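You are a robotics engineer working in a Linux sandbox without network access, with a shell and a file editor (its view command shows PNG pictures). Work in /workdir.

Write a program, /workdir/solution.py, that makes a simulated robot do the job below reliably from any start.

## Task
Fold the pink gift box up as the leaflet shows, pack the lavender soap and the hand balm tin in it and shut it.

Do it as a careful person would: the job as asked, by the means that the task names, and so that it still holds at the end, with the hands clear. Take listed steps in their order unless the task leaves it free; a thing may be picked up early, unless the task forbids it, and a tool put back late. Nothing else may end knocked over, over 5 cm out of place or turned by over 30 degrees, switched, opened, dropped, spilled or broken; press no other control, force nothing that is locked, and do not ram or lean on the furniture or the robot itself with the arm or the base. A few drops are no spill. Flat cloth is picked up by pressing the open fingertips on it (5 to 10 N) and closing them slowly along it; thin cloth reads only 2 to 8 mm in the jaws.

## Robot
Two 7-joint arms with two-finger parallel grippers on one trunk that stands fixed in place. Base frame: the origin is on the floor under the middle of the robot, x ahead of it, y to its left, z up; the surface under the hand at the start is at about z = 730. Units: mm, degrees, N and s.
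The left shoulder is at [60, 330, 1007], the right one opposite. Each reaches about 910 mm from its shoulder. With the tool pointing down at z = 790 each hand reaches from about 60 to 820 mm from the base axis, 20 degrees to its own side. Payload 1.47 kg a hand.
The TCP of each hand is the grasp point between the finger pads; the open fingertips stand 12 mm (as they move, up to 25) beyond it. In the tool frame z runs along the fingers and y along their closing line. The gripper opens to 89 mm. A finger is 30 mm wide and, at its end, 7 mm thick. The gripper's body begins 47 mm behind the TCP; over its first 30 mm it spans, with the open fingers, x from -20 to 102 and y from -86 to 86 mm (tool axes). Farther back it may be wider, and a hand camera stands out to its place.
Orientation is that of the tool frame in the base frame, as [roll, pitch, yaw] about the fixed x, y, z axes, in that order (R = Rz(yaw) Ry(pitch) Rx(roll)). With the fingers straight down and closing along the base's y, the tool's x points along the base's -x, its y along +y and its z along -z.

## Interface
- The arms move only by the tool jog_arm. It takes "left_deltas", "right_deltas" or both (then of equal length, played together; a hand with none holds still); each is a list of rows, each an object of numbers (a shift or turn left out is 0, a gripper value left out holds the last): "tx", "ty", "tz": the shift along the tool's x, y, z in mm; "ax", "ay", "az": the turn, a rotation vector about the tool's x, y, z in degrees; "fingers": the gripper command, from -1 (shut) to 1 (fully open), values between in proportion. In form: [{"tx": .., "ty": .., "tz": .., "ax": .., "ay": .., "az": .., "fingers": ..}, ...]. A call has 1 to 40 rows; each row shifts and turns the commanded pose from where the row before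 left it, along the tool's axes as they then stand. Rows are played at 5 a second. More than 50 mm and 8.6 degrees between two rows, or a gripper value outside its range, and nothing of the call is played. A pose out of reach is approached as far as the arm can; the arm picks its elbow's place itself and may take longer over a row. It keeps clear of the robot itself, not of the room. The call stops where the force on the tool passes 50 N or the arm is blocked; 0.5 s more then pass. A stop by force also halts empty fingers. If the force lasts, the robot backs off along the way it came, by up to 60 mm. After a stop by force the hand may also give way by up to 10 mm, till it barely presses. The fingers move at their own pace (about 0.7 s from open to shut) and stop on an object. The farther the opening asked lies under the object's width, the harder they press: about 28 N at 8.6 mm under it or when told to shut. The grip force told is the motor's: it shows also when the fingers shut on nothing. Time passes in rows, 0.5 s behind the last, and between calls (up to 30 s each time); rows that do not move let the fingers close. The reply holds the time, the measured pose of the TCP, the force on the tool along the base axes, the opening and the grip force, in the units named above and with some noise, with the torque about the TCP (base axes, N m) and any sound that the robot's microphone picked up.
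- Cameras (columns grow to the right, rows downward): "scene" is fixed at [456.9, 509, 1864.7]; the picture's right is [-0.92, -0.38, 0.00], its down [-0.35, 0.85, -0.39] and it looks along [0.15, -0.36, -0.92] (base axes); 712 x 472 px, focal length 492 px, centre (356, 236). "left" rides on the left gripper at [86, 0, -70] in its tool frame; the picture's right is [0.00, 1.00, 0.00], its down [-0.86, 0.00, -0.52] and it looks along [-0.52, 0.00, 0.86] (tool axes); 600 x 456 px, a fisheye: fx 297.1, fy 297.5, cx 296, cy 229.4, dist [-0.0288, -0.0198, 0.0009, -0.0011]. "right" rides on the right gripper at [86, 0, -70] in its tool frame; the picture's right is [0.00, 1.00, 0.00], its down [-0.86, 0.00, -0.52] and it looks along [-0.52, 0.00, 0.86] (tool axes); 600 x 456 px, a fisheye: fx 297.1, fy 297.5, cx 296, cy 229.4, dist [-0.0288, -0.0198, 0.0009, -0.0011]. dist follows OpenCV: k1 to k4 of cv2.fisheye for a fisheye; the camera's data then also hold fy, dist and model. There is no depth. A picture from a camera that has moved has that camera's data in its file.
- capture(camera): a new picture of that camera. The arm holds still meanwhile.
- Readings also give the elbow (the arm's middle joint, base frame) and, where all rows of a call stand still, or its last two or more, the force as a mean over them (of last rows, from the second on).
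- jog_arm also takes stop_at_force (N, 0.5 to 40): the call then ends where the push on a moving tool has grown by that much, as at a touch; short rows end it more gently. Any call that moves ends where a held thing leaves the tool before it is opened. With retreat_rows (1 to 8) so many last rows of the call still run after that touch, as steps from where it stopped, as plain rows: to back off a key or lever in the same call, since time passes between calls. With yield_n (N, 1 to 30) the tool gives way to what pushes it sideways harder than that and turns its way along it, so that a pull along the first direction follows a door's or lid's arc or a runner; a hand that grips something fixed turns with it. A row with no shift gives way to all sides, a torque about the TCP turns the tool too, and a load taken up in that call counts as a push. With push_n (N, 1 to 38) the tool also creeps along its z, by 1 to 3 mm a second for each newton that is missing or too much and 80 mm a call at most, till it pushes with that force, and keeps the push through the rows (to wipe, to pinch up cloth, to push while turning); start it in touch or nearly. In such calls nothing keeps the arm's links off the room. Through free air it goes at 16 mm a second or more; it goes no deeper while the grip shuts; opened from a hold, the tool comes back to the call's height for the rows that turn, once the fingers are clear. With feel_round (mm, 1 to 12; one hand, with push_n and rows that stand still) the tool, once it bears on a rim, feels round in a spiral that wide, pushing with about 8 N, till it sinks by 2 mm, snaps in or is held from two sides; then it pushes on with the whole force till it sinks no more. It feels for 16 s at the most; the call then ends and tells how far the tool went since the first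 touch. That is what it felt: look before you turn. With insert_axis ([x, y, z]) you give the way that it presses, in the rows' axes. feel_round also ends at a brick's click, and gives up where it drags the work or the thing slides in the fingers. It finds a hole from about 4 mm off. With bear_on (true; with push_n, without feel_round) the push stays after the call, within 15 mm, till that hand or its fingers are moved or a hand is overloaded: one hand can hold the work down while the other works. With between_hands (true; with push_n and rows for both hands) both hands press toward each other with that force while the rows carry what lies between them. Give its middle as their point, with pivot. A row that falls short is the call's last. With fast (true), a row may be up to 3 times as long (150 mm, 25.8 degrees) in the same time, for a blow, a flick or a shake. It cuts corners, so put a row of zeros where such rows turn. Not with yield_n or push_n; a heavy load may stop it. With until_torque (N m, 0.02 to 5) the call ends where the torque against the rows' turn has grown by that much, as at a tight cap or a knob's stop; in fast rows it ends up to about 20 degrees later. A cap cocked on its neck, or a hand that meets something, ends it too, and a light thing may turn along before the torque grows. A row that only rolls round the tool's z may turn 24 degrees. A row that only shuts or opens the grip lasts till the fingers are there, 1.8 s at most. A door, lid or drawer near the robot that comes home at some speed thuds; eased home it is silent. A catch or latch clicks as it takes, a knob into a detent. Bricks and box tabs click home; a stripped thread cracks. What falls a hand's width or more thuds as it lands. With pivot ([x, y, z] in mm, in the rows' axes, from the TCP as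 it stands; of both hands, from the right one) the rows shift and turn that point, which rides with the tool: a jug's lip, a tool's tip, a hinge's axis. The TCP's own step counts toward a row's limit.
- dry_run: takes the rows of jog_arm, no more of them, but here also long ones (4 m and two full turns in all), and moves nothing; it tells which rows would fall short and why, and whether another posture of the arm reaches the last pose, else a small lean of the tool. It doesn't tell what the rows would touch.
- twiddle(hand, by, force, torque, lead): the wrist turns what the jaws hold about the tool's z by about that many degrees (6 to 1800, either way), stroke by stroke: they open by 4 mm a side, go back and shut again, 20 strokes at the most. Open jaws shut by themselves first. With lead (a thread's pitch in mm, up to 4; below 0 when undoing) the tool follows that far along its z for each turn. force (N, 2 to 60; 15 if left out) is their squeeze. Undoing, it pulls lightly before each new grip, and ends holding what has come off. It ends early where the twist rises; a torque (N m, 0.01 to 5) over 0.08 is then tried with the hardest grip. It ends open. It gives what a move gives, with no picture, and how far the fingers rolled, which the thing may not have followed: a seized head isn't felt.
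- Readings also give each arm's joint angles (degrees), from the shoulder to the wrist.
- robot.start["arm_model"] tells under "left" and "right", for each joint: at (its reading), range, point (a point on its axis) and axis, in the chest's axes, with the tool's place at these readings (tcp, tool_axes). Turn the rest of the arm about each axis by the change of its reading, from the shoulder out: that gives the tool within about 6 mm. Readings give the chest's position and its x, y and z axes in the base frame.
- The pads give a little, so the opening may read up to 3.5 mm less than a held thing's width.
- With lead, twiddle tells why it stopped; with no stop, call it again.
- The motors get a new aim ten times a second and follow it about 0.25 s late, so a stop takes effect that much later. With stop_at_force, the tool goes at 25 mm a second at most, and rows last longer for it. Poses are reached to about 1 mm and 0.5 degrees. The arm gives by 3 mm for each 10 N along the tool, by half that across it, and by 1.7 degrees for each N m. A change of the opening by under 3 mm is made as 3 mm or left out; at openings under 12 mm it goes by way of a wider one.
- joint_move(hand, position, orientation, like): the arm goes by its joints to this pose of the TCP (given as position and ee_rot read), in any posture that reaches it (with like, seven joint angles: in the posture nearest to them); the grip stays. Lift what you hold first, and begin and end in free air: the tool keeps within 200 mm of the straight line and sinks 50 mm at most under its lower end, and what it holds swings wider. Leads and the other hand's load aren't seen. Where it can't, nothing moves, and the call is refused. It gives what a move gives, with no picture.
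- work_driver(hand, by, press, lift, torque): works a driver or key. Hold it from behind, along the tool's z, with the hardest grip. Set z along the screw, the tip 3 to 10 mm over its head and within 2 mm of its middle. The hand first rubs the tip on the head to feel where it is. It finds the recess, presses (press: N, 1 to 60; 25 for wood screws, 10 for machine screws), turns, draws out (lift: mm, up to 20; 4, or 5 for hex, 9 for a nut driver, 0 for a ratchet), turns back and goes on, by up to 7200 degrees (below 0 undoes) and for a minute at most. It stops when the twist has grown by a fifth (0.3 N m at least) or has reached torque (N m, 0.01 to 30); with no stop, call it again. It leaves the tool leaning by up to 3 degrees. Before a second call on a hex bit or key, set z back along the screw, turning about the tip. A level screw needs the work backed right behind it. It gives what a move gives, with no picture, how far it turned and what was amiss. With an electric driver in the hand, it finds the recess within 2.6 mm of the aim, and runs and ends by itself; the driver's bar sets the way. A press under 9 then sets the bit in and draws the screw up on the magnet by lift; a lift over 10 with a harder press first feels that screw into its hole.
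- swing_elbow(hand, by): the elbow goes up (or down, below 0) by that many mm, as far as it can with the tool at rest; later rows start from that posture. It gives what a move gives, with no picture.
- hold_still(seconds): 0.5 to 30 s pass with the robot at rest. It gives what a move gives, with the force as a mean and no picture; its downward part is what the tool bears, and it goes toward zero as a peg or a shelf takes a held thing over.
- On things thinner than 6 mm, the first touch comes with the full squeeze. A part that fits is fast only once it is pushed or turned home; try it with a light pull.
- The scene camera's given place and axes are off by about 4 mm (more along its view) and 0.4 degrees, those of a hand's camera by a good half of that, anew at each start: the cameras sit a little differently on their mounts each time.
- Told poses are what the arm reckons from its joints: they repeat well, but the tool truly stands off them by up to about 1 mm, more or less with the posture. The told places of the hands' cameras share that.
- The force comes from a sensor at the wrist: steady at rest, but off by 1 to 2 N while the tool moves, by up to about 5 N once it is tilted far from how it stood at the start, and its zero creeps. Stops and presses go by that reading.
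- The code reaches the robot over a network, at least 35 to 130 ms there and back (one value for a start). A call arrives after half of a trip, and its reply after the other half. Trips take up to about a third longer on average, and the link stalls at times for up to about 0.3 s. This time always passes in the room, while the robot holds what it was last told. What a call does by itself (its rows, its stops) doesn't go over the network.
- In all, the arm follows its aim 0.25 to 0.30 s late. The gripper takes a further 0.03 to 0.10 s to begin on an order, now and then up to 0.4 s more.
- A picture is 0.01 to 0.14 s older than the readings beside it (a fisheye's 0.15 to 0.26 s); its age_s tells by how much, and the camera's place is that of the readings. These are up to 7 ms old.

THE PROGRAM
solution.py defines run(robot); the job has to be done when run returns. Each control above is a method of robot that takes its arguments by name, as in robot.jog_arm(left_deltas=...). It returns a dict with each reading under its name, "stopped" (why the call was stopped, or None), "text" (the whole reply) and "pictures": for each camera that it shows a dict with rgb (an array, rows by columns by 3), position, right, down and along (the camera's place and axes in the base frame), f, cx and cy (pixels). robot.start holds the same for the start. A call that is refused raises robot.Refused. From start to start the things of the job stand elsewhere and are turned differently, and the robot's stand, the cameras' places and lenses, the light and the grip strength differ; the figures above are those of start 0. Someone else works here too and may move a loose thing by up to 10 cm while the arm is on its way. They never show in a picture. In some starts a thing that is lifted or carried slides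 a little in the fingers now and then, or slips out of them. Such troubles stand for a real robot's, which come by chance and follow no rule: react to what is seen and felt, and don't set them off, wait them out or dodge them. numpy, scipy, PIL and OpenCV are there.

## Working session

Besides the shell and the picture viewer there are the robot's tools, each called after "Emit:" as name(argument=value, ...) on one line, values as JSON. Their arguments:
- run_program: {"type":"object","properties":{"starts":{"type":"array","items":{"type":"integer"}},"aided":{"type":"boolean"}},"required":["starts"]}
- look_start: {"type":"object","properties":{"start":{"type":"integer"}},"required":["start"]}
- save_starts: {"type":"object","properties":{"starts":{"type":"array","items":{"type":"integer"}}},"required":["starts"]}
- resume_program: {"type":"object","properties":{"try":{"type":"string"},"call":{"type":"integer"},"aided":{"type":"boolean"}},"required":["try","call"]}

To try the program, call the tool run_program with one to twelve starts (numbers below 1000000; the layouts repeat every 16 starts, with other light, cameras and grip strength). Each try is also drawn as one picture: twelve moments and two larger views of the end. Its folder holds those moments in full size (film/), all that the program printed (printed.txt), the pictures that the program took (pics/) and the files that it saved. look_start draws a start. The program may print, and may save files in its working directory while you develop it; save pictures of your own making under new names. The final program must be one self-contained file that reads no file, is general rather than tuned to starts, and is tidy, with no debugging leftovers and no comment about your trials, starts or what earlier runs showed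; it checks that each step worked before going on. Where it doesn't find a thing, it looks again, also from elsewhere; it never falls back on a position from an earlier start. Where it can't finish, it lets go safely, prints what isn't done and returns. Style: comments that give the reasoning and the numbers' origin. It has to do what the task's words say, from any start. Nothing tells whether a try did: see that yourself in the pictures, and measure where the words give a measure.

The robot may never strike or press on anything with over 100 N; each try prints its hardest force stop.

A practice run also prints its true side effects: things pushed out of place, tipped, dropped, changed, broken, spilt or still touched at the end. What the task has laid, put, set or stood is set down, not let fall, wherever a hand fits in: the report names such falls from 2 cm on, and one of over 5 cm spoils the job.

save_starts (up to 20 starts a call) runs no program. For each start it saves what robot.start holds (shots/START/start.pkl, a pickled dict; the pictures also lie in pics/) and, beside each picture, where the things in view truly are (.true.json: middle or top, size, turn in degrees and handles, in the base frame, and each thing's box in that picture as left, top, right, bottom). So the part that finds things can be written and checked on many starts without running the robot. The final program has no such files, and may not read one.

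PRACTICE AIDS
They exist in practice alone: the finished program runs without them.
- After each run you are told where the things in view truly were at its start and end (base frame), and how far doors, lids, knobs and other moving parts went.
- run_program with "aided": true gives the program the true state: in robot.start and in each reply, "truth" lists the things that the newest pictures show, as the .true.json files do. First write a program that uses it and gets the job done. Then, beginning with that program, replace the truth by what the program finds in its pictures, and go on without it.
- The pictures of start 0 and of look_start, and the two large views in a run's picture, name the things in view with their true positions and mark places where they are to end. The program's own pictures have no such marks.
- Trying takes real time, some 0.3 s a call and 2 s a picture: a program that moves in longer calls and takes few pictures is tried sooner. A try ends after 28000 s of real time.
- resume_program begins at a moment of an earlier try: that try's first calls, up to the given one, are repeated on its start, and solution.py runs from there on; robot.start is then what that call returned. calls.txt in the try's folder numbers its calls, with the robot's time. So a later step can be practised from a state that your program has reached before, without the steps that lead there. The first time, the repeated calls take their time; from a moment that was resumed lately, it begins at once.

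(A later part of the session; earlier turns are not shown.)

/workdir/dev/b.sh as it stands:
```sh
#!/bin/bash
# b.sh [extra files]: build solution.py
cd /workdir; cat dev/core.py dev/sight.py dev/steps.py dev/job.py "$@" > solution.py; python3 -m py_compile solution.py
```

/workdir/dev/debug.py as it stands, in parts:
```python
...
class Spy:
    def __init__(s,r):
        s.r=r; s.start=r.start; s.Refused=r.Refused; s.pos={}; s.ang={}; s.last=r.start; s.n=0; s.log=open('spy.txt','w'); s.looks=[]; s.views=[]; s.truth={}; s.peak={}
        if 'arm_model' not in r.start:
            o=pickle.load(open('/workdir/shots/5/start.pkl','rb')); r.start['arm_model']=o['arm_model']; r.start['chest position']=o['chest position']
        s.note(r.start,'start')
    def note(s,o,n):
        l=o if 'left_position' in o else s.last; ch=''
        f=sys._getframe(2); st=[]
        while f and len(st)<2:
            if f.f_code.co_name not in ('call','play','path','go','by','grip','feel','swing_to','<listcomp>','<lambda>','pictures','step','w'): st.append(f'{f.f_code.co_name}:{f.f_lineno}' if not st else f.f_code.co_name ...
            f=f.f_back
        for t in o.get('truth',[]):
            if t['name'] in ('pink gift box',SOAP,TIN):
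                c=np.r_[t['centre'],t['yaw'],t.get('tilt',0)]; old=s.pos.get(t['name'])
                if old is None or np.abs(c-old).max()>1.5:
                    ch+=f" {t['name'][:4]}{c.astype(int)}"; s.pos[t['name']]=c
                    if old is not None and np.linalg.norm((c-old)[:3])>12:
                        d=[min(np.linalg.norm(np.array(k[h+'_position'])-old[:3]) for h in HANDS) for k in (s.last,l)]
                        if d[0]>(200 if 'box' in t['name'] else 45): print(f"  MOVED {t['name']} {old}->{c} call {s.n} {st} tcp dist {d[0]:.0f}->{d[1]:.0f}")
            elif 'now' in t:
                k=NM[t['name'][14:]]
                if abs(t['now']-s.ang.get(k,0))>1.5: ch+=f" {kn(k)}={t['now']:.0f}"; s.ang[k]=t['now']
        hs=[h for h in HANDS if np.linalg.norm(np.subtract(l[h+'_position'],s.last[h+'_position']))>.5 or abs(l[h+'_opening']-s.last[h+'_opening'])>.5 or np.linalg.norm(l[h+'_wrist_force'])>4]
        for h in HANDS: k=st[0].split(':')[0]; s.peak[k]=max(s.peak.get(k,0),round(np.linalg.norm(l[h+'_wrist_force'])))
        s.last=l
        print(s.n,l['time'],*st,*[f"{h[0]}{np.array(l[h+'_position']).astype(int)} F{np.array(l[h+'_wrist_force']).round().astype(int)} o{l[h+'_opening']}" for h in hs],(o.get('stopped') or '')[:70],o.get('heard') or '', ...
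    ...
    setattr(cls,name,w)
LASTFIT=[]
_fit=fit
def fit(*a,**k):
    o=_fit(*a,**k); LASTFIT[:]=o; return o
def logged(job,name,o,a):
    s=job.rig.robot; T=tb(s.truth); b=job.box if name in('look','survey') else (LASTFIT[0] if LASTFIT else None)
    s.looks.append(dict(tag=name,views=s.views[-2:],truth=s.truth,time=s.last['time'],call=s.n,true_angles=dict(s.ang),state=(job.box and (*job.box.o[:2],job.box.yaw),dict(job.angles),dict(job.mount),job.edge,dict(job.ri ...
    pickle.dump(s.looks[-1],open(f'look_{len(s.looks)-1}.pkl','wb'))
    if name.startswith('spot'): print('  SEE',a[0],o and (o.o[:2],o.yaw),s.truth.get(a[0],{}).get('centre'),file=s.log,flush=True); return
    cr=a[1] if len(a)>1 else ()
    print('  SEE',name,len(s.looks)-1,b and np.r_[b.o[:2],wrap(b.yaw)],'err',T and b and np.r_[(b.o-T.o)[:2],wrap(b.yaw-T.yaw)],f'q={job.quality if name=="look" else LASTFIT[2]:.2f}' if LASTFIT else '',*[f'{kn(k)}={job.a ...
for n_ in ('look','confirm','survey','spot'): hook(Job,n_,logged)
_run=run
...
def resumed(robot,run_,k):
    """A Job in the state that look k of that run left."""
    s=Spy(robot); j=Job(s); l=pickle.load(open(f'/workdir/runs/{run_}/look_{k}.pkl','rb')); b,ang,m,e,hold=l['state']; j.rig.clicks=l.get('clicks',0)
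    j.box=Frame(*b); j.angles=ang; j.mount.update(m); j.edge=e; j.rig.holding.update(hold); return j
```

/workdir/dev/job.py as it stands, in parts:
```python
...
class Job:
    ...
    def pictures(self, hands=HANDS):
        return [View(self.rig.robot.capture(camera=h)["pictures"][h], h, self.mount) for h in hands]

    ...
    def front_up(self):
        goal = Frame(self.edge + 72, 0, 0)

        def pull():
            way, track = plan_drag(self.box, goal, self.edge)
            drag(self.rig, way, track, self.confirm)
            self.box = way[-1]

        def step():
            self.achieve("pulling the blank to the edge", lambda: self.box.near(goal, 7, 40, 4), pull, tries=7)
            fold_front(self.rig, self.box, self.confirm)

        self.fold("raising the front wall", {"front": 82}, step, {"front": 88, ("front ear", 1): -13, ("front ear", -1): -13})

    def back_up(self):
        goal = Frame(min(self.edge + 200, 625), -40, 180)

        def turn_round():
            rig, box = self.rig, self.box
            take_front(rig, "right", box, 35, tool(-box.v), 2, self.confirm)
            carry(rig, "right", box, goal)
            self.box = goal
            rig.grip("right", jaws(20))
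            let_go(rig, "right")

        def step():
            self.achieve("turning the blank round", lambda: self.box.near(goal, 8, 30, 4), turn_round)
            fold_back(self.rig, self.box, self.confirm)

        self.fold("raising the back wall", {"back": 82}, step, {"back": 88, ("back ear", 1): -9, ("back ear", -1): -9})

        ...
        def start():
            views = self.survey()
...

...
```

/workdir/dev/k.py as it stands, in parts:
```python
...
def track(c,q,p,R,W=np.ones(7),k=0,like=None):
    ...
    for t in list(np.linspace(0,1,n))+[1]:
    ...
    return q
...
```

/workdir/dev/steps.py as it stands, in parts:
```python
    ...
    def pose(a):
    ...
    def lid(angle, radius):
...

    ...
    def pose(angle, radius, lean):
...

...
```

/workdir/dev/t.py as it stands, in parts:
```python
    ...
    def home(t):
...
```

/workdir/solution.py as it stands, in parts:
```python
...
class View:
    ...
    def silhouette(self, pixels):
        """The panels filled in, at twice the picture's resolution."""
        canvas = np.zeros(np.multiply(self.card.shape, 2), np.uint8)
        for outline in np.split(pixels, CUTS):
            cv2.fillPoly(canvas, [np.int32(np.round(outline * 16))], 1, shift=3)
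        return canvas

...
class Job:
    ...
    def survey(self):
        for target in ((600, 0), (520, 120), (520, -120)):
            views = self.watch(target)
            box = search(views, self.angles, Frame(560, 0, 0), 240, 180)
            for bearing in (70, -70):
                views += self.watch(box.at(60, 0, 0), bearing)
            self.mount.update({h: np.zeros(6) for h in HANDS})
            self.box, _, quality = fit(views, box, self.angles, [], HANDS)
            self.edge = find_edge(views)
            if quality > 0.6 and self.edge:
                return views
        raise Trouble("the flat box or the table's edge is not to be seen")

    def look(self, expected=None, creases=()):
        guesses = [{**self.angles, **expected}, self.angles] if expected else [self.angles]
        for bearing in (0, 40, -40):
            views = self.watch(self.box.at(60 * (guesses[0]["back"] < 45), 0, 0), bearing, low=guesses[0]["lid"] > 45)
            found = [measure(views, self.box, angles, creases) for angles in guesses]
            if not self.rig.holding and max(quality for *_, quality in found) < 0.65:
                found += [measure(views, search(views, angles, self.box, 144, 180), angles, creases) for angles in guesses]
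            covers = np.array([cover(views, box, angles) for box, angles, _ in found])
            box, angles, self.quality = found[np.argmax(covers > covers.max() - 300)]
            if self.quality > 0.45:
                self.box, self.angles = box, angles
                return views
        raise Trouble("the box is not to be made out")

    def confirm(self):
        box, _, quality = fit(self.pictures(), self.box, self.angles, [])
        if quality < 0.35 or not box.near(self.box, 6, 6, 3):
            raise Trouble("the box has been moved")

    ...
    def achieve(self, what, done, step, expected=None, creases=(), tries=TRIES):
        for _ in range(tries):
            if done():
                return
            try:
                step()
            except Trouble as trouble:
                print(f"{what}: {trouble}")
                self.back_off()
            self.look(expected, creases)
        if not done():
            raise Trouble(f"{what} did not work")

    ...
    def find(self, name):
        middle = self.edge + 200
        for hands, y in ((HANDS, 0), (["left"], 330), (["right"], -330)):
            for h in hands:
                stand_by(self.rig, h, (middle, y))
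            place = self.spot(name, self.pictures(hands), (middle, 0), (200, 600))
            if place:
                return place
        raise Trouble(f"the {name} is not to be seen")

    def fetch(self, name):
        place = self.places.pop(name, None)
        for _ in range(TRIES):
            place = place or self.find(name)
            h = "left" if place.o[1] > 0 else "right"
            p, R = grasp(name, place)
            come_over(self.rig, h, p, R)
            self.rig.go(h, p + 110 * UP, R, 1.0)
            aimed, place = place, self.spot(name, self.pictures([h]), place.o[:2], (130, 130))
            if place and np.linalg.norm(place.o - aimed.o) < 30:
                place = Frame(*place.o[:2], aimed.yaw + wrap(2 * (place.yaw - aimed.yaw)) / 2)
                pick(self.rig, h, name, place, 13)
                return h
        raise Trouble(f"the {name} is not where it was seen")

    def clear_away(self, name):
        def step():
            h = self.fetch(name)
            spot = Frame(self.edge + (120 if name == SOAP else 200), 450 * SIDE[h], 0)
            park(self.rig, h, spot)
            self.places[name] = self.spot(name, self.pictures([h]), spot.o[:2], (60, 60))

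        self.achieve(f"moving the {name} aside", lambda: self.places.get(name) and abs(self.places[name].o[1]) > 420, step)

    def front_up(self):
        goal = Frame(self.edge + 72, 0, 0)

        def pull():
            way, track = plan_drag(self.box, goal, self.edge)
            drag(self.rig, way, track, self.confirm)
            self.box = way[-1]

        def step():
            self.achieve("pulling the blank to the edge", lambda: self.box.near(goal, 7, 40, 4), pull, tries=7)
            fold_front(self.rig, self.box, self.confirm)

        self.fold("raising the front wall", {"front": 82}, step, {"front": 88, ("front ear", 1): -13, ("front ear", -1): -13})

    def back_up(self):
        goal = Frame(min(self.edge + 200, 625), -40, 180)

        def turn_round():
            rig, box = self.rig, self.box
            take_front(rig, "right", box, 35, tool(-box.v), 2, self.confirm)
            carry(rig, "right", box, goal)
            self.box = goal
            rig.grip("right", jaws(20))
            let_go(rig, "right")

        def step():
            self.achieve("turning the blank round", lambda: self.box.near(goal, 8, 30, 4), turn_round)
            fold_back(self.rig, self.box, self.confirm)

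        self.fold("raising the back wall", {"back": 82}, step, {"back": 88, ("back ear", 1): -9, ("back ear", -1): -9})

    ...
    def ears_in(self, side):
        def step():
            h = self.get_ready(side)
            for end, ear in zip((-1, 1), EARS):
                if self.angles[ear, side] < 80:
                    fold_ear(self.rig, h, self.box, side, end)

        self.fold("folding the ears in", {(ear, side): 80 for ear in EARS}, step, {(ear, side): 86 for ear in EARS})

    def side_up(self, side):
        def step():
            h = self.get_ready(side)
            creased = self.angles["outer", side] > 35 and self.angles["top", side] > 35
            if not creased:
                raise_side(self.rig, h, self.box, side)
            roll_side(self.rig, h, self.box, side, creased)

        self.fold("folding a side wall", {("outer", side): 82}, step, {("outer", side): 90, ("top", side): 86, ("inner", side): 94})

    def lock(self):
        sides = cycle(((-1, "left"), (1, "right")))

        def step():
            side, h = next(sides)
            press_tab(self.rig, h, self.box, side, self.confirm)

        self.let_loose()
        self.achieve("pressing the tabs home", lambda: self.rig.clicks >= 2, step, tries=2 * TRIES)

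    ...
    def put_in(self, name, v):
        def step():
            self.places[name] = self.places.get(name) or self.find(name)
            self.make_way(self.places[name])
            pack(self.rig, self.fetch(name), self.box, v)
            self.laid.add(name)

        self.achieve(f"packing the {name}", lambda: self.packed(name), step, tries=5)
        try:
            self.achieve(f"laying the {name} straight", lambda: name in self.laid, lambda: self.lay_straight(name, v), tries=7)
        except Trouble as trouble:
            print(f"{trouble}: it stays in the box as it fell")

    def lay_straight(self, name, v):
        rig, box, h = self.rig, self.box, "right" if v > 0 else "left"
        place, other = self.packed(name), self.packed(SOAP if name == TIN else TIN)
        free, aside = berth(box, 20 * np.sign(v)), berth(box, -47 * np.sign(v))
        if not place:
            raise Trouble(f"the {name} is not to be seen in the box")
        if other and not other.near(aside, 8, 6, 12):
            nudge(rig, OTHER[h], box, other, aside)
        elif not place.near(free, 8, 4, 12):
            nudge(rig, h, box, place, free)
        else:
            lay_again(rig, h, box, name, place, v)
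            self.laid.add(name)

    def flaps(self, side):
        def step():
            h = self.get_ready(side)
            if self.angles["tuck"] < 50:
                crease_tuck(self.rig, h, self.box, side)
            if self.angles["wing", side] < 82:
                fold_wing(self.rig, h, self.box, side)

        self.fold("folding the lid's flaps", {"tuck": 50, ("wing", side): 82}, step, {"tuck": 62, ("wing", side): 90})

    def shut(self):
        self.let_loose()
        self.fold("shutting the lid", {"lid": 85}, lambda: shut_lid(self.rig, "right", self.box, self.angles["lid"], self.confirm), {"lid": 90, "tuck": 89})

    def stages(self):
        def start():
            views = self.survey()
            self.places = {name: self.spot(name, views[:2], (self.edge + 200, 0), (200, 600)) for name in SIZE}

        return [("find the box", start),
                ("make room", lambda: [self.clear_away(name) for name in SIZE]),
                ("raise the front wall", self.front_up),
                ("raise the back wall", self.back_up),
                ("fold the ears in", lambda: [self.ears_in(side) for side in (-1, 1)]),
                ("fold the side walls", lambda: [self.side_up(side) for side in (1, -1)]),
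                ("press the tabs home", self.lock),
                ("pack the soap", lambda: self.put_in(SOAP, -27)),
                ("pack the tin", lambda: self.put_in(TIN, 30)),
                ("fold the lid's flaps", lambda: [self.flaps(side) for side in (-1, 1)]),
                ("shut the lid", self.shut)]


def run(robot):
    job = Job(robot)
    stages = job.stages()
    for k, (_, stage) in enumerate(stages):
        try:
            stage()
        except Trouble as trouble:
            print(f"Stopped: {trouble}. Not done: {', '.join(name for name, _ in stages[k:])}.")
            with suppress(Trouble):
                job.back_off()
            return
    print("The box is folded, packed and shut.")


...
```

```bash
cd /workdir; mkdir -p dev/pre && cp dev/{core,sight,steps,job}.py dev/pre/ && cat > dev/core.py <<'E'
"""Folds the pink gift box up, packs the lavender soap and the hand balm tin in it and shuts it.

The folds follow the leaflet: front and back wall, their four ears, the two double side walls with their tabs and,
once the box is packed, the lid's flaps and the lid. Three facts shape the moves:

- Card can't be pinched off the table. A panel is lifted from below, where it overhangs the table's edge or where
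  the other hand tips the box up.
- A crease springs back. Of a bend that is held for some seconds it keeps about 0.65 * (angle - 12) degrees, so a
  panel that is to stand square is bent to about 150 degrees.
- The box is light, so one hand holds it while the other folds.

After each step a model of the blank is fitted to the hand cameras' pictures. It tells where the box is and how its
creases stand, and a step that has not worked is done again.

Units are mm, degrees and N. A pose is the TCP's position p and the matrix R of the tool's axes, in the base frame;
a gripper command may follow as a third item. A hand is named by h.
"""
import re
from contextlib import suppress
from itertools import cycle

import cv2
import numpy as np
from scipy.ndimage import map_coordinates
from scipy.spatial.transform import Rotation

X, Y, UP = np.eye(3)

# The robot and its table, from their description.
HANDS = ("left", "right")
OTHER = {"left": "right", "right": "left"}
SIDE = {"left": 1, "right": -1}
SHOULDER = {h: np.array([60.0, 330.0 * SIDE[h], 1007.0]) for h in HANDS}
CAMERA = (86, 0, -70)  # in the tool frame
OPEN = 88.8
SHUT = -1.0
TIP = 24.8  # from the TCP to the shut fingertips
TABLE = 730.0

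# The things, as measured. The box's frame has u from the front wall to the lid's hinge and v to the left of that.
SOAP, TIN = "lavender soap", "hand balm tin"
SIZE = {SOAP: (72, 46, 19), TIN: (45, 45, 18)}
CARD = 1.6
HALF_U, HALF_V = 51.0, 85.8  # of the base, between its creases
HEIGHT = 62.0
EAR_V, WING_V = 83.4, 77.5  # the creases of the walls' ears and of the lid's wings
LID = 99.7  # from its hinge to the tuck flap's crease
EARS = ("front ear", "back ear")

# What a hand may be busy with, besides carrying the soap or the tin.
PRESSING, WALL = "pressing", "front wall"


class Trouble(Exception):
    """A step has not gone as it should."""


# ------------------------------------------------------------------------------------------------------- geometry

def vec(*items):
    return np.array(items, float)


def sin(degrees):
    return np.sin(np.radians(degrees))


def cos(degrees):
    return np.cos(np.radians(degrees))


def wrap(degrees, period=360):
    return (degrees + period / 2) % period - period / 2


def swung(start, toward, degrees):
    """The direction `start`, swung by so many degrees toward one at right angles to it."""
    return cos(degrees) * start + sin(degrees) * toward


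def azimuth(direction):
    return np.degrees(np.arctan2(direction[1], direction[0]))


def turn(axis, degrees):
    return Rotation.from_rotvec(np.radians(degrees) * np.asarray(axis, float)).as_matrix()


def tool(camera, toward=X, lean=0.0):
    """Axes of a hand that points down with its camera on the side `camera`, and then leans its wrist `toward`."""
    return turn(np.cross(UP, toward), lean) @ turn(UP, azimuth(camera)) @ np.diag([1.0, -1.0, -1.0])


def jaws(opening):
    return float(np.clip(2 * opening / OPEN - 1, -1, 1))


def tip_beyond(opening):
    """The fingertips swing on an arc: fully open they stand 12.5 mm beyond the TCP, half open 24 mm."""
    return TIP - 12.3 * (opening / OPEN) ** 4


def tip_at(point, R, opening=0.0):
    """The pose that puts the middle between the fingertips at `point`."""
    return point - tip_beyond(opening) * R[:, 2], R


def nail_at(point, R, facing):
    """The pose that puts an outer edge of the shut fingertips (6 mm each), the one `facing` that way, at `point`."""
    return tip_at(point - 6 * np.sign(R[:, 1] @ facing) * R[:, 1], R)


def pad_at(point, R, facing, opening):
    """The pose and gripper command that put the end of one pad, on the side `facing` that way, at `point`."""
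    return *tip_at(point - opening / 2 * np.sign(R[:, 1] @ facing) * R[:, 1], R, opening), jaws(opening)


def shifted(pose, by):
    return pose[0] + by, *pose[1:]


class Frame:
    """A level frame with its origin at o and its u axis at `yaw` from the base's x."""

    def __init__(self, x, y, yaw, z=TABLE):
        self.o, self.yaw = vec(x, y, z), yaw
        self.u, self.v = swung(X, Y, yaw), swung(X, Y, yaw + 90)

    def at(self, u, v, z):
        return self.o + u * self.u + v * self.v + z * UP

    def of(self, point):
        return np.array([self.u, self.v, UP]) @ (point - self.o)

    def near(self, other, dx, dy, degrees):
        return np.all(np.abs([*(self.o - other.o)[:2], wrap(self.yaw - other.yaw)]) < (dx, dy, degrees))

    def way_to(self, goal, spin, share=1.0):
        """Frames on the straight way to `goal`, turning by `spin`, as far as this share of it."""
        return [Frame(*(self.o + t * (goal.o - self.o))[:2], self.yaw + t * spin) for t in np.linspace(0, share, 13)]


# ------------------------------------------------------------------------------------------------------- the arms

class Chain:
    """An arm's joints, to choose the posture of a joint move."""

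    def __init__(self, model, chest):
        self.at = np.array(model["at"], float)
        self.limits = np.array(model["range"], float)
        self.points = np.array(model["point"]) + chest
        self.axes = np.array(model["axis"]) / np.linalg.norm(model["axis"], axis=1, keepdims=True)
        self.tcp = np.array(model["tcp"]) + chest
        self.tool = Rotation.from_matrix(np.transpose(model["tool_axes"])).as_matrix()

    def forward(self, q):
        """The tool's pose, and a point and the axis of each joint, at the joint angles q."""
        turns = Rotation.from_rotvec(self.axes * np.radians(q - self.at)[:, None]).as_matrix()
        R, t, points, axes = np.eye(3), np.zeros(3), [], []
        for joint, point, axis in zip(turns, self.points, self.axes):
            points.append(R @ point + t)
            axes.append(R @ axis)
            t, R = t + R @ (point - joint @ point), R @ joint
        return R @ self.tcp + t, R @ self.tool, np.array(points), np.array(axes)

    def solve(self, p, R):
        """Joint angles for a pose, by damped least squares.

        The third joint stays at 0, which keeps the elbow up and clear of the robot's stand. Of the wrist's postures
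        the one farthest from its limits is taken, so that the rows that follow have room to turn.
        """
        found, free = [], np.arange(7) != 2
        for twist, roll in ((-70, -100), (-70, 100), (70, -100), (70, 100)):
            q = vec(azimuth(p - 250 * R[:, 2] - self.points[0]), 10, 0, 110, twist, 60, roll)
            for _ in range(30):
                p_now, R_now, points, axes = self.forward(q)
                miss = np.r_[(p - p_now) / 300, Rotation.from_matrix(R @ R_now.T).as_rotvec()]  # 300 mm as 1 radian
                J = np.vstack([np.cross(axes, p_now - points).T / 300, axes.T]) * free
                step = np.degrees(J.T @ np.linalg.solve(J @ J.T + 1e-3 * np.eye(6), miss))
                q = np.clip(q + step / max(1, np.abs(step).max() / 20), *(self.limits + (2, -2)).T)
            found.append((1e4 * np.linalg.norm(miss) + abs(q[4]) + abs(q[6]) + 300 * (q[5] < 0), q.tolist()))
        return min(found)[1]


def rows_between(start, goal, step, swing):
    """Rows of jog_arm, as many for each hand, from its pose in `start` to that in `goal`."""
    shift = {h: goal[h][0] - start[h][0] for h in start}
    twist = {h: Rotation.from_matrix(start[h][1].T @ goal[h][1]).as_rotvec(degrees=True) for h in start}
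    n = int(np.ceil(max(max(np.linalg.norm(shift[h]) / step, np.linalg.norm(twist[h]) / swing, 1) for h in start)))
    rows = {h: [] for h in start}
    for h in start:
        for i in range(n):
            R = start[h][1] @ turn(twist[h], i / n)
            values = np.r_[R.T @ shift[h], twist[h]] / n
            rows[h].append(dict(zip(("tx", "ty", "tz", "ax", "ay", "az"), values.tolist())))
        if len(goal[h]) > 2:
            rows[h][0]["fingers"] = goal[h][2]
    return rows


class Rig:
    """The robot, moved by poses in the base frame. p and R hold each hand's commanded pose."""

    def __init__(self, robot):
        self.robot, self.reply = robot, robot.start
        self.p, self.R = {}, {}
        self.holding = {}
        self.clicks = 0
        self.zero = {h: np.zeros(3) for h in HANDS}
        self.chain = {h: Chain(robot.start["arm_model"][h], robot.start["chest position"]) for h in HANDS}
        for h in HANDS:
            self.sync(h)

    def opening(self, h):
        return self.reply[h + "_opening"]

    def force(self, h):
        return self.reply[h + "_wrist_force"] - self.zero[h]

    def tare(self, h):
        """The force sensor's zero shifts with the hand's tilt, so it is taken anew just before a touch."""
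        self.zero[h] = vec(*self.reply[h + "_wrist_force"])

    def sync(self, h):
        """Takes the measured pose for the commanded one, as the robot does after a stop or a joint move."""
        self.p[h] = vec(*self.reply[h + "_position"])
        self.R[h] = Rotation.from_euler("xyz", self.reply[h + "_ee_rot"], degrees=True).as_matrix()

    def call(self, control, **arguments):
        try:
            self.reply = getattr(self.robot, control)(**arguments)
        except self.robot.Refused as refusal:
            raise Trouble(f"a move was refused ({refusal})") from refusal
        self.clicks += "click" in str(self.reply.get("heard"))

    def play(self, ways, step=40.0, swing=8.0, **options):
        """Moves the hands together through their lists of poses, by rows of at most `step` mm and `swing` degrees.

        Tells whether they came to the end, rather than to a touch. A hand that holds something gets rows of zeros,
        which keep its commanded pose and so its pressure.
        """
        now = {h: (self.p[h], self.R[h]) for h in HANDS if h in ways or h in self.holding}
        rows, legs = {h: [] for h in now}, []
        for leg, poses in enumerate(zip(*ways.values())):
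            goal = {**now, **dict(zip(ways, poses))}
            for h, more in rows_between(now, goal, step, swing).items():
                rows[h] += more
            legs += [leg] * len(more)
            now = {h: pose[:2] for h, pose in goal.items()}
        for first in range(0, len(legs), 40):
            self.call("jog_arm", **{h + "_deltas": rows[h][first:first + 40] for h in rows}, **options)
            stopped = self.reply["stopped"]
            if stopped:
                break
        for h in rows:
            self.p[h], self.R[h] = now[h]
            if stopped and h in ways:
                self.sync(h)
        for h in rows:
            give = np.linalg.norm(self.force(h)) / 1.3  # the stretched arm yields a mm to 1.3 N at worst
            if np.linalg.norm(self.reply[h + "_position"] - self.p[h]) > 8 + give:
                self.sync(h)
                raise Trouble(f"the {h} hand fell short of its aim")
        if stopped and "held thing left" in stopped:
            for h, what in self.holding.items():
                if f"{h} hand" in stopped and what != PRESSING:
                    raise Trouble(f"the {self.holding.pop(h)} slipped from the {h} hand")
            # Only a flap that was being bent between the fingers has left them, as it should: go on from that row.
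            leg = legs[min(first + int(re.search(r"\d+", stopped).group()), len(legs)) - 1]
            return self.play({h: way[leg:] for h, way in ways.items()}, step, swing, **options)
        if stopped and "stop_at_force" not in options:
            raise Trouble(stopped)
        return not stopped

    def path(self, h, way, **options):
        return self.play({h: way}, **options)

    def go(self, h, *pose, **options):
        return self.path(h, [pose], **options)

    def by(self, h, shift, **options):
        return self.go(h, self.p[h] + shift, self.R[h], **options)

    def grip(self, h, fingers):
        self.go(h, self.p[h], self.R[h], fingers)

    def dwell(self, h, seconds):
        self.path(h, [(self.p[h], self.R[h])] * round(5 * seconds))

    def feel(self, h, shift, force=2.0, step=2.0):
        """Moves by `shift` at most, and tells whether the hand has touched something."""
        return not self.by(h, shift, step=step, stop_at_force=force)

    def ease(self, h, p):
        """Goes where nothing should be in the way, but stops at 6 N in case something has been put there."""
        if self.feel(h, p - self.p[h], force=6.0, step=5.0):
            raise Trouble(f"the {h} hand met something on its way")

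    def swing_to(self, h, p, R):
        self.call("joint_move", hand=h, position=p.tolist(), like=self.chain[h].solve(p, R),
                  orientation=Rotation.from_matrix(R).as_euler("xyz", degrees=True).tolist())
        self.sync(h)
E
cat > dev/sight.py <<'E'


# ------------------------------------------------------------------------------------------------------ the blank

def rectangle(u0, u1, v0, v1):
    return [(u0, v0), (u1, v0), (u1, v1), (u0, v1)]


def make_blank():
    """For each panel the one that it hangs on, the middle of that crease and its outline, measured on the flat blank.

    A crease goes by the name of its outer panel. Those that come in pairs are named with their side, the sign of v.
    """
    hinge, tuck = HALF_U + HEIGHT, HALF_U + HEIGHT + LID
    top, inner = HALF_V + HEIGHT, 152.7
    half_tuck = [(tuck, 74), (250, 74), (264, 68), (270, 54)]
    ear = [(53, EAR_V), (111, EAR_V), (109, 105), (94, 130.5), (53, 130.5)]
    panels = {"base": (None, None, rectangle(-HALF_U, HALF_U, -HALF_V, HALF_V)),
              "front": ("base", (-HALF_U, 0), rectangle(-HALF_U, -112, -EAR_V, EAR_V)),
              "back": ("base", (HALF_U, 0), rectangle(HALF_U, hinge, -EAR_V, EAR_V)),
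              "lid": ("back", (hinge, 0), rectangle(hinge, tuck, -WING_V, WING_V)),
              "tuck": ("lid", (tuck, 0), [(u, -v) for u, v in half_tuck] + half_tuck[::-1])}
    for side in (1, -1):
        for name, parent, crease, outline in (
                ("front ear", "front", EAR_V, [(-u, v) for u, v in ear]),
                ("back ear", "back", EAR_V, ear),
                ("wing", "lid", WING_V, [(116, WING_V), (210, WING_V), (190, 132), (158, 132), (140, 120), (125, 100)]),
                ("outer", "base", HALF_V, rectangle(-HALF_U, HALF_U, HALF_V, top)),
                ("top", ("outer", side), top, rectangle(-HALF_U, HALF_U, top, inner)),
                ("inner", ("top", side), inner, [(-49, inner), (49, inner), (46, 213), (-46, 213)])):
            panels[name, side] = parent, (0, side * crease), [(u, side * v) for u, v in outline]
    return panels


def trace(outline):
    """Points about 5 mm apart along a closed outline, and its direction at each."""
    points, along = [], []
    for a, b in zip(np.array(outline, float), np.roll(outline, -1, 0)):
        length = np.linalg.norm(b - a)
        n = max(1, round(length / 5))
        points += [a + (b - a) * k / n for k in range(n)]
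        along += [(b - a) / length] * n
    return np.array(points), np.array(along)


BLANK = make_blank()
RIMS = {name: trace(outline) for name, (_, _, outline) in BLANK.items()}
CUTS = np.cumsum([len(points) for points, _ in RIMS.values()])[:-1]  # where the list of `rim` changes panel


def rim(box, angles, ahead=0.0):
    """The outlines of all panels with the creases at these angles, each point moved `ahead` along its outline."""
    placed = {"base": (np.eye(3), CARD / 2 * UP)}
    for name, (parent, crease, _) in list(BLANK.items())[1:]:
        (R, t), middle = placed[parent], vec(*crease, 0)
        fold = turn(np.cross(middle / np.linalg.norm(middle), UP), angles[name])
        placed[name] = R @ fold, t + R @ (middle - fold @ middle)
    local = [(RIMS[name][0] + ahead * RIMS[name][1]) @ R[:, :2].T + t for name, (R, t) in placed.items()]
    return box.o + np.vstack(local) @ np.array([box.u, box.v, UP])


# --------------------------------------------------------------------------------------------------------- seeing

def sample(image, pixels, outside=0.0):
    return map_coordinates(image, [pixels[..., 1], pixels[..., 0]], order=1, cval=outside)


def normals(pixels, ahead):
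    normal = (ahead - pixels)[:, ::-1] * (1, -1)
    return normal / (np.linalg.norm(normal, axis=1, keepdims=True) + 1e-9)


class View:
    """A hand camera's picture as maps of what its pixels show, from 1 (surely that) to -1 (surely not).

    Colours are told by the logarithms of their channels' ratios, which the brightness leaves alone, and against the
    wood in the same picture, which has the same colour cast. Each limit lies between the two colours that it
    parts. Dark pixels count as 0: they are the fingers, or lie outside the lens.
    """

    def __init__(self, picture, h, mounts):
        self.hand, self.mounts = h, mounts
        self.origin = vec(*picture["position"])
        self.axes = vec(picture["right"], picture["down"], picture["along"])
        self.focal, self.centre = vec(picture["f"], picture["fy"]), vec(picture["cx"], picture["cy"])
        self.dist = picture["dist"]
        r, g, b = cv2.GaussianBlur(np.float32(picture["rgb"]) + 8, (0, 0), 0.7).transpose(2, 0, 1)
        red, yellow, lit = np.log(r / g), np.log(g / b), np.float32(np.maximum(r, g) > 50)
        woody = (yellow > 0.16) & (red > 0.03) & (red < yellow + 0.05) & (r > 110)
        wood_red, wood_yellow = np.median([red[woody], yellow[woody]], 1) if woody.sum() > 500 else (0.18, 0.35)
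        tint = red - yellow - (wood_red - wood_yellow)
        # Shaded wood has a little of the card's tint, so card must be either strongly tinted or bright.
        card = np.minimum((tint - 0.11) / 0.06, np.maximum((tint - 0.28) / 0.06, (r - 205) / 30))
        lilac = np.minimum(0.25 * (wood_red + wood_yellow) - 0.045 - red - yellow, 0.03 - yellow)
        self.lit, self.pink, self.white = lit, tint * g, np.minimum(g, b)
        self.card = np.clip(card, -1, 1) * lit
        self.wood = np.float32((tint < 0.11) & (yellow > 0.12) & (red > 0) & (r > 80))
        self.shows = {SOAP: np.clip(np.minimum(lilac / 0.03, (b - 100) / 30), -1, 1) * lit,
                      TIN: np.clip(np.log(g / np.maximum(r, b)) / 0.08, -1, 1) * lit}

    def project(self, points, mount=None):
        """Pixels of points by the fisheye model. A mount is the camera's shift and turn from its given place."""
        mount = self.mounts[self.hand] if mount is None else mount
        p = ((points - self.origin) @ self.axes.T - mount[:3]) @ turn(mount[3:], 1)
        off = np.hypot(p[..., 0], p[..., 1]) + 1e-9
        theta = np.minimum(np.arctan2(off, p[..., 2]), 1.5)
        radius = theta * np.polyval([*self.dist[::-1], 1], theta ** 2)
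        return p[..., :2] * (radius / off)[..., None] * self.focal + self.centre

    def silhouette(self, pixels):
        """The panels filled in, at twice the picture's resolution."""
        canvas = np.zeros(np.multiply(self.card.shape, 2), np.uint8)
        for outline in np.split(pixels, CUTS):
            cv2.fillPoly(canvas, [np.int32(np.round(outline * 16))], 1, shift=3)
        return canvas

    def match_edges(self, box, angles, reach):
        """Seeks the card's edge up to `reach` pixels across the model's silhouette.

        Gives the indices of the rim's points on that silhouette, their outward normals, the pixels at which the
        pink drops most, and whether it drops by more than the grain there.
        """
        pixels = self.project(rim(box, angles))
        normal = normals(pixels, self.project(rim(box, angles, 1.0)))
        canvas = np.float32(self.silhouette(pixels))
        sign = np.round(sample(canvas, 2 * (pixels - normal), 1) - sample(canvas, 2 * (pixels + normal), 1))
        normal *= sign[:, None]
        clear = (sample(canvas, 2 * (pixels + 4 * normal), 1) < 0.5) & (sample(canvas, 2 * (pixels - 3 * normal)) > 0.5)
        lit = np.minimum(sample(self.lit, pixels - 4 * normal), sample(self.lit, pixels + 4 * normal)) > 0.5
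        index = np.flatnonzero(clear & lit)
        steps = np.arange(-reach - 3, reach + 3.1, 0.5)
        line = pixels[index, None] + steps[:, None] * normal[index, None]
        card, pink, steps = sample(self.card, line), sample(self.pink, line), steps[6:-6]
        drop = np.maximum(pink[:, 4:-8] - pink[:, 8:-4], 0) * ((card[:, :-12] > 0.3) & (card[:, 12:] < -0.3))
        peak = steps[np.argmax(drop / (1 + np.abs(steps) / reach), 1)]
        weight = drop ** 2 * (np.abs(steps - peak[:, None]) <= 1)
        offset = weight @ steps / (weight.sum(1) + 1e-9)
        return index, normal[index], pixels[index] + offset[:, None] * normal[index], drop.max(1, initial=0) > 8


def fit(views, box, angles, creases=(), hands=()):
    """Fits the box's frame, these creases' angles and these hands' camera mounts to the card's edges.

    Gives the frame, all angles, and as quality the share of the silhouette that lies on an edge to 1.5 pixels.
    """
    def unpack(x):
        mounts = dict(zip(hands, x[3 + len(creases):].reshape(-1, 6)))
        return Frame(*x[:3]), {**angles, **dict(zip(creases, x[3:]))}, mounts

    def misses(x):
        frame, bends, mounts = unpack(x)
        points = rim(frame, bends)
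        return np.concatenate([((view.project(points[index], mounts.get(view.hand)) - edge) * normal).sum(1)[found]
                               for view, (index, normal, edge, found) in zip(views, matches)])

    # What the pictures leave open stays near its first value; the mounts are stated to be off by about this spread.
    x = prior = np.r_[box.o[:2], box.yaw, [angles[name] for name in creases], np.zeros(6 * len(hands))]
    spread = np.r_[100, 100, 30, [10] * len(creases), ([2.5] * 3 + [0.25] * 3) * len(hands)]
    for reach in (14, 8, 5, 3, 3):
        matches = [view.match_edges(*unpack(x)[:2], reach) for view in views]
        miss, step = misses(x), np.zeros(len(x))
        slope = np.transpose([(misses(x + 0.01 * unit) - miss) / 0.01 for unit in np.eye(len(x))])
        for _ in range(6):  # Cauchy weights silence false edges; neighbours err together, so each counts as +-3 px
            weighted = slope.T / 9 / (1 + ((miss + slope @ step) / (reach / 4)) ** 2)
            pull = weighted @ miss + (x - prior) / spread ** 2
            step = -np.linalg.solve(weighted @ slope + np.diag(spread ** -2.0), pull)
        x = x + step
        for view in views:
            view.mounts.update(unpack(x)[2])
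    return *unpack(x)[:2], np.sum(np.abs(misses(x)) < 1.5) / max(60, sum(len(match[0]) for match in matches))


def search(views, angles, around, reach):
    """The frame within `reach` of a place at which most of the panels' area falls on pink: coarsely, then finely."""
    points = np.vstack([0.85 * p[::6] + 0.15 * p.mean(0) for p in np.split(rim(Frame(0, 0, 0), angles), CUTS)])
    pinks = [cv2.GaussianBlur(np.clip(view.pink / 40 - 1, -1, 1) * view.lit, (0, 0), 3) for view in views]
    box = Frame(*around[:2], 0)
    for steps, turns in ((range(-reach, reach + 1, 16), range(-180, 180, 10)), (range(-16, 17, 4), range(-8, 9, 2))):
        shifts = np.array([(box.o[0] + x, box.o[1] + y, 0) for x in steps for y in steps])
        scores = [sum(sample(pink, view.project(shifts[:, None] + points @ turn(UP, box.yaw + t).T)).sum(1)
                      for view, pink in zip(views, pinks)) for t in turns]
        k, i = np.unravel_index(np.argmax(scores), np.shape(scores))
        box = Frame(*shifts[i, :2], box.yaw + turns[k])
    return box


def cover(views, box, angles):
    """The pixels of card that the model covers, less those of anything else."""
    return sum(np.sum(view.silhouette(view.project(rim(box, angles)))[::2, ::2] * view.card) for view in views)


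def white_edge(views, box, angles, ear):
    """How well a thin white line, the card's cut edge, shows along the upper half of an ear."""
    upper = np.all(np.abs(RIMS[ear][0]) > (HALF_U + 25, EAR_V + CARD), 1)
    points, ahead = (np.split(rim(box, angles, d), CUTS)[list(BLANK).index(ear)][upper] for d in (0, 1))
    score = 0
    for view in views:
        pixels = view.project(points)
        line = pixels + np.arange(-5, 6)[:, None, None] * normals(pixels, view.project(ahead))
        white = np.log(sample(view.white, line) + 1)
        ridge = white[4:7].max(0) - np.maximum(white[:4].min(0), white[7:].min(0))
        score += np.mean(np.clip(ridge, 0, 0.3) * (sample(view.card, line[[0, -1]]).max(0) > 0))
    return score


def measure(views, box, angles, creases):
    """As `fit`, but these creases may stand at any angle, so each is first tried through its range.

    An ear has only more card behind it and is told by its white edge. Standing walls always give a little, so they
    are fitted too. A camera close to the box makes too much of the model's small faults and is left out of the fit.
    """
    ears = [name for name in creases if name[0] in EARS]
    walls = [name for name in ("front", "back") if angles[name] > 45 and name not in creases]
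    far = [view for view in views if np.linalg.norm(view.origin - box.o) > 250]
    box, angles, _ = fit(far, box, angles, walls)
    for name in creases:
        tries = [angles] + [{**angles, name: angle} for angle in range(-16, 111, 2 if name in ears else 6)]
        scores = [white_edge(views, box, bent, name) if name in ears else cover(views, box, bent) for bent in tries]
        angles = tries[np.argmax(scores)]
    return fit(far, box, angles, walls + [name for name in creases if name not in ears])


def find_edge(views):
    """The x at which the wood begins, or None. The robot stands square to the table."""
    xs = np.arange(200.0, 620.0)
    grid = np.stack(np.meshgrid(xs, np.arange(-300, 301, 10), TABLE, indexing="ij"), -1)[:, :, 0]
    wood = np.mean([sample(view.wood, view.project(grid)) for view in views], (0, 2))
    step = np.convolve(wood, np.repeat([1, -1], 6) / 6, "same")[6:-6]
    return xs[6 + np.argmax(step)] if step.max() > 0.15 else None


def find_thing(views, name, around, reach, floor=TABLE, least=0.62):
    """A frame along the soap or the tin, if it lies within `reach` (in x, in y) of a place; else None.

    Each picture is redrawn as a ground plan, which marks where both the thing's foot and its top would have its
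    colour. The match is 1 where that fills the footprint and leaves a ring round it empty, 0 on a plain surface and
    up to about 0.5 on a patch of another size, hence `least`.
    """
    length, width, height = SIZE[name]
    cell = 1 if max(reach) < 200 else 2
    xs, ys = (np.arange(middle - r - 50, middle + r + 50, cell) for middle, r in zip(around, reach))
    grid = np.stack(np.meshgrid(xs, ys, floor, indexing="ij"), -1)[:, :, 0]
    plans = [np.float32(np.minimum(*(sample(view.shows[name], view.project(grid + z * UP)) for z in (4, height - 2))))
             for view in views]
    dx, dy = np.meshgrid(*[np.arange(-52, 53, cell)] * 2, indexing="ij")
    corner, yaws = (8, range(-90, 90, 3 * cell)) if name == SOAP else (width / 2, [0])
    best, place = least, None
    for yaw in yaws:
        along = np.maximum(np.abs(dx * cos(yaw) + dy * sin(yaw)) - length / 2 + corner, 0)
        across = np.maximum(np.abs(dy * cos(yaw) - dx * sin(yaw)) - width / 2 + corner, 0)
        beyond = np.hypot(along, across) - corner
        inside, ring = (beyond < 0) & (beyond > -15), (beyond >= 0) & (beyond < 9)  # the middle bears lettering
        for plan in plans:
            match = cv2.filter2D(plan, -1, np.float32(inside / inside.sum() - ring / ring.sum()) / 2)
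            i, j = np.unravel_index(np.argmax(match), match.shape)
            if match[i, j] > best:
                best, place = match[i, j], Frame(xs[i], ys[j], yaw, floor)
    return place
E
```

```text
(no output)
```

```bash
cd /workdir && cat > dev/steps.py <<'E'


# ---------------------------------------------------------------------------------------------------- plain moves

def lookout(h, target, bearing, low):
    """The pose in which a hand's camera looks at a place on the table, from 400 mm up or, if `low`, from the side.

    The hands keep to their own sides and are staggered in x, so that no wall is edge-on to both cameras. `bearing`
    turns the hand about its line of sight.
    """
    target = vec(*target[:2], TABLE)
    eye = target + vec(15 + 45 * SIDE[h], (320 if low else 170) * SIDE[h], 230 if low else 400)
    while True:
        z = (target - eye) / np.linalg.norm(target - eye)
        y = np.cross(z, swung(X, Y, bearing * SIDE[h]))
        y /= np.linalg.norm(y)
        R = np.c_[np.cross(y, z), y, z] @ turn(Y, 20)  # of the camera's 31 degrees, to look past the fingers
        p = eye - R @ CAMERA
        arm = p - 270 * R[:, 2] - SHOULDER[h]  # to the wrist, which reaches a good 590 mm
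        if np.linalg.norm(arm) < 590:
            return p, R
        eye[:2] -= 10 * arm[:2] / np.linalg.norm(arm[:2])


def aloft(h, p):
    """The place within easy reach that is nearest to 280 mm over p. The open lid stands 220 mm high."""
    shoulder = vec(*SHOULDER[h][:2], TABLE + 280)
    arm = vec(*p[:2], TABLE + 280) - shoulder
    return shoulder + arm * min(1, 570 / np.linalg.norm(arm))


def is_low(rig, h):
    return rig.p[h][2] < TABLE + 250


def rise(rig, h):
    if is_low(rig, h):
        p, R = rig.p[h], rig.R[h]
        rig.path(h, [(vec(*p[:2], max(p[2], TABLE + 150)), R), (aloft(h, p), R)])


def stand_by(rig, h, target, bearing=0.0, low=False):
    p, R = lookout(h, target, bearing, low)
    if np.linalg.norm(rig.p[h] - p) > 30 or np.abs(rig.R[h] - R).max() > 0.1:
        rise(rig, h)
        rig.swing_to(h, p, R)


def come_over(rig, h, p, R):
    rise(rig, h)
    rig.swing_to(h, aloft(h, p), R)


def land(rig, h):
    rig.tare(h)
    if not rig.feel(h, -25 * UP):
        raise Trouble(f"there is nothing under the {h} hand")


def press(rig, hands, newtons):
    """Lands the shut fingertips and presses straight down. Each correction stays within what the arm gives."""
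    for h in hands:
        land(rig, h)
    rig.holding.update(dict.fromkeys(hands, PRESSING))
    for _ in range(10):
        miss = {h: rig.force(h) - newtons * UP for h in hands}
        if all(np.linalg.norm(miss[h][:2]) < 3.5 and abs(miss[h][2]) < 2 for h in hands):
            break
        rig.play({h: [(rig.p[h] + np.clip(miss[h] / (4, 4, 2.5), -3.5, 3.5), rig.R[h])] for h in hands})


def let_go(rig, h):
    rig.holding.pop(h, None)
    rig.by(h, 40 * UP)


# ------------------------------------------------------------------------------------------------- moving the box

def plan_drag(box, goal, edge):
    """The blank's frames on its way toward `goal`, and the track of each hand's fingertips on it.

    A fingertip sits well inside a panel, stays on the table and within reach, and leaves the other hand 150 mm.
    Fingertips far apart turn the blank best. Where no pair can go all the way, a part of it is planned.
    """
    spots = [(u, v) for u in (-85, 0, 82, 180, 245) for v in (-55, 0, 55)]
    spots += [(u, side * v) for u, v in ((0, 118), (0, 185), (-75, 105), (75, 105), (172, 108)) for side in (1, -1)]
    best, plan = -np.inf, None
    for share in (1, 0.7, 0.4, 0.2):
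        way = box.way_to(goal, wrap(goal.yaw - box.yaw), share)
        tracks = [np.array([frame.at(*spot, 0) for frame in way]) for spot in spots]
        tracks = [track for track in tracks if track[:, 0].min() > edge + 22]
        within = {h: [track for track in tracks if np.hypot(*(track - SHOULDER[h]).T[:2]).max() < 685] for h in HANDS}
        for left, right in product(within["left"], within["right"]):
            apart = (left - right)[:, 1].min()
            merit = min(np.linalg.norm(left[0] - right[0]), 280) + 100 * share + 0.1 * apart
            if apart > 150 and merit > best:
                best, plan = merit, (way, {"left": left, "right": right})
    if plan is None:
        raise Trouble("the blank is out of the hands' reach")
    return plan


def drag(rig, way, tracks, confirm):
    """Slides the flat blank under both hands' fingertips, which grip it better than the table does.

    Here and below, `confirm` makes sure at the last moment that the box still lies where it was seen.
    """
    R = tool(swung(X, Y, (way[0].yaw - way[-1].yaw) / 2))
    rig.play({h: [(tracks[h][0] + 150 * UP, R, SHUT)] for h in HANDS})
    confirm()
    rig.play({h: [tip_at(tracks[h][0] + 10 * UP, R)] for h in HANDS})
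    press(rig, HANDS, 10)
    turns = [turn(UP, frame.yaw - way[0].yaw) @ R for frame in way]
    rig.play({h: [(vec(*p[:2], rig.p[h][2]), R) for p, R in zip(tracks[h], turns)] for h in HANDS}, step=12, swing=4)
    rig.play({h: [(rig.p[h] + 15 * UP, rig.R[h])] for h in HANDS}, step=5)
    rig.holding.clear()


def take_front(rig, h, box, v, R, slant, confirm):
    """Grips the upper half of the front wall, which leans out by `slant` degrees, at v."""
    p, R = tip_at(box.at(-HALF_U - 34 * sin(slant), v, 34), turn(box.v, -slant) @ R)
    come_over(rig, h, p - 110 * R[:, 2], R)
    rig.go(h, p - 110 * R[:, 2], R, jaws(52))
    confirm()
    rig.ease(h, p)
    rig.grip(h, SHUT)
    if not 1 < rig.opening(h) < 4:
        raise Trouble("the front wall is not in the jaws")
    rig.holding[h] = WALL


def carry(rig, h, box, goal):
    """Slides the held box to `goal`, barely lifted. A half turn goes anticlockwise, where the wrist has room for it."""
    spin, grip, R = wrap(goal.yaw - box.yaw - 90) + 90, box.of(rig.p[h]), rig.R[h]
    way = [(frame.at(*grip) + 1.5 * UP, turn(UP, frame.yaw - box.yaw) @ R) for frame in box.way_to(goal, spin)]
    rig.path(h, way + [shifted(way[-1], -1.5 * UP)], step=15, swing=5)


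def tip_up(rig, h, box, side, angle):
    """Lifts one side of the held box, about the base's opposite edge."""
    pivot, T = box.at(0, -side * HALF_V, 0), turn(box.u, side * angle)
    rig.go(h, pivot + T @ (rig.p[h] - pivot), T @ rig.R[h], step=8, swing=3)


def release(rig, h, box):
    """Leaves the front wall, opening little and leaning away, so that no knuckle hooks a folded wing."""
    along = rig.R[h][:, 2]
    tip, away = rig.p[h] + TIP * along, turn(box.v, -8) @ rig.R[h]
    rig.grip(h, jaws(14))
    rig.holding.pop(h, None)
    way = [tip_at(tip - out * box.u - back * along, away) for out, back in ((2, 0), (4, 70), (40, 85))]
    rig.path(h, way, step=20)


# -------------------------------------------------------------------------------------------------------- folding

def behind(crease, out, camera, angle, radius, lean):
    """The pose with the shut fingertips against a wall's outside, `radius` from its crease, when it stands at `angle`.

    The hand leans outward to get under the wall, but no further than leaves its knuckles clear of the table.
    """
    point = crease + CARD / 2 * UP + radius * swung(out, UP, angle) + CARD / 2 * swung(out, UP, angle - 90)
    return nail_at(point, tool(camera, out, lean), -out)


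def hold_down(rig, spot, R, start, height, confirm):
    """The left hand pins the blank at `spot` while the right one comes to 50 mm over its `start` pose."""
    come_over(rig, "right", *start)
    rig.play({"left": [(*tip_at(spot + (height - 25) * UP, R), SHUT)], "right": [(*shifted(start, height * UP), SHUT)]})
    confirm()
    rig.play({"left": [tip_at(spot + 15 * UP, R)], "right": [shifted(start, 50 * UP)]})
    press(rig, ["left"], 15)
    rig.tare("right")


def overfold(rig, h, arc):
    """Bends a wall on till its ears or the lid bear on other card with 6 N, and lets its crease set there."""
    for angle in range(143, 161, 3):
        rig.go(h, *arc(angle))
        if rig.force(h)[2] > 6:
            break
    rig.dwell(h, 7.2)
    return angle


def fold_front(rig, box, confirm):
    """Raises the front wall, which overhangs the table's edge, while the base is held down."""
    h, wall = "right", (box.at(-HALF_U, -35, 0), -box.u, box.v)  # beside the thumb notch

    def arc(angle):
        return behind(*wall, angle, np.interp(angle, (40, 100), (54, 45)), np.interp(angle, (90, 150), (45, 28)))

    start = behind(*wall, -9, HEIGHT + 23, 45)
    hold_down(rig, box.at(35, 40, 0), tool(box.u, box.v, 40), start, 120, confirm)
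    rig.path(h, [start, behind(*wall, -14, 55, 45)], step=15)
    rig.path(h, [arc(angle) for angle in range(-10, 141, 6)], step=8)
    top = overfold(rig, h, arc)
    rig.path(h, [arc(angle) for angle in range(top, 65, -8)] + [shifted(arc(70), -20 * box.u)])
    let_go(rig, "left")


def fold_back(rig, box, confirm):
    """Raises the back wall by the overhanging tuck flap, whose end lies 219 mm from the wall's crease.

    Once wall and lid stand, the fingertips slide down to the wall itself, so that the lid's hinge stays straight.
    The lid sweeps over the whole base, so it is a side wall's end that is held down.
    """
    h, wall = "right", (box.at(HALF_U, 30, 0), box.u, -box.v)

    def arc(angle, most=np.inf):
        radius = np.interp(angle, (0, 40, 55, 70, 82, 95), (210, 202, 190, 170, 120, 48))
        return behind(*wall, angle, min(radius, most), np.interp(angle, (0, 30, 70, 95, 150), (38, 55, 58, 48, 28)))

    start = behind(*wall, -3, 235, 35)
    hold_down(rig, box.at(0, -162, 0), tool(-box.u, -box.v, 30), start, 180, confirm)
    rig.path(h, [start, arc(-5)], step=10)
    rig.path(h, [arc(angle) for angle in range(-1, 141, 3)], step=15)
    way = [arc(angle, 48) for angle in np.linspace(overfold(rig, h, arc), 70, 11)]
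    rig.path(h, way + [shifted(way[-1], 50 * box.u)])
    let_go(rig, "left")


def flap_way(crease, out, inward, R, keys):
    """Poses by keys of (along, depth, opening): the inner pad ends so far beyond a flap's crease and so far inward."""
    return [pad_at(crease + along * out + depth * inward, R, inward, opening) for along, depth, opening in keys]


def sideways(out):
    """Axes of a hand that reaches in from the side `out`, its camera on top, as flat as the table allows."""
    return tool(-out, out, 62)


def fold_ear(rig, h, box, side, end):
    """Folds the ear at the front (`end` -1) or the back (1) in.

    It is first hooked round by its tip and low down: a push higher up tilts the wall, and the ear's foot jams on the
    card under it. Then the fingers straddle wall and ear and close to 15 mm, which bends it to about 150 degrees.
    """
    out, inward = side * box.v, -end * box.u
    crease = box.at(end * (HALF_U + 1), side * EAR_V, 26)
    slant, across = swung(out, inward, 35), swung(out, inward, 125)
    hook = [(*tip_at(crease + 47 * swung(out, inward, angle) - 23 * slant - 13 * across - 7 * UP, sideways(slant)), SHUT)
            for angle in (-28, *range(-14, 57, 10))]  # the ear, 47 mm long, ends on the finger's back
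    R = turn(box.v, -12 if end > 0 else 0) @ sideways(out)  # at the back the camera has to clear the lid's wing
    around = flap_way(crease, out, inward, R, [(70, 29, 36), (20, 28, 36), (0, 29, 36), (-14, 27, 34), (-17, 20, 24)])
    rig.path(h, [shifted(hook[0], 55 * out + 40 * UP), hook[0]])
    rig.path(h, hook[1:], step=8)
    rig.path(h, around[1:], step=8)
    rig.path(h, flap_way(crease, out, inward, R, [(-17, 12.5, 15)] * 15))  # 3 s
    rig.path(h, around[::-1], step=8)


def raise_side(rig, h, box, side):
    """Lifts a side wall's strip, 127 mm long, to 70 degrees. The other hand tips the box to let the fingers under it."""
    wall = box.at(-6, side * HALF_V, 0), side * box.v, -box.u
    start = behind(*wall, 6, 150, 46)
    rig.go(h, *shifted(start, 80 * UP), SHUT)
    if rig.opening(h) > 2:
        raise Trouble("the fingers have not shut")
    rig.go(h, *start)
    tip_up(rig, OTHER[h], box, side, 9)
    rig.path(h, [behind(*wall, 7, 112, 46), behind(*wall, 12, 112, 50)], step=10)
    tip_up(rig, OTHER[h], box, side, -9)
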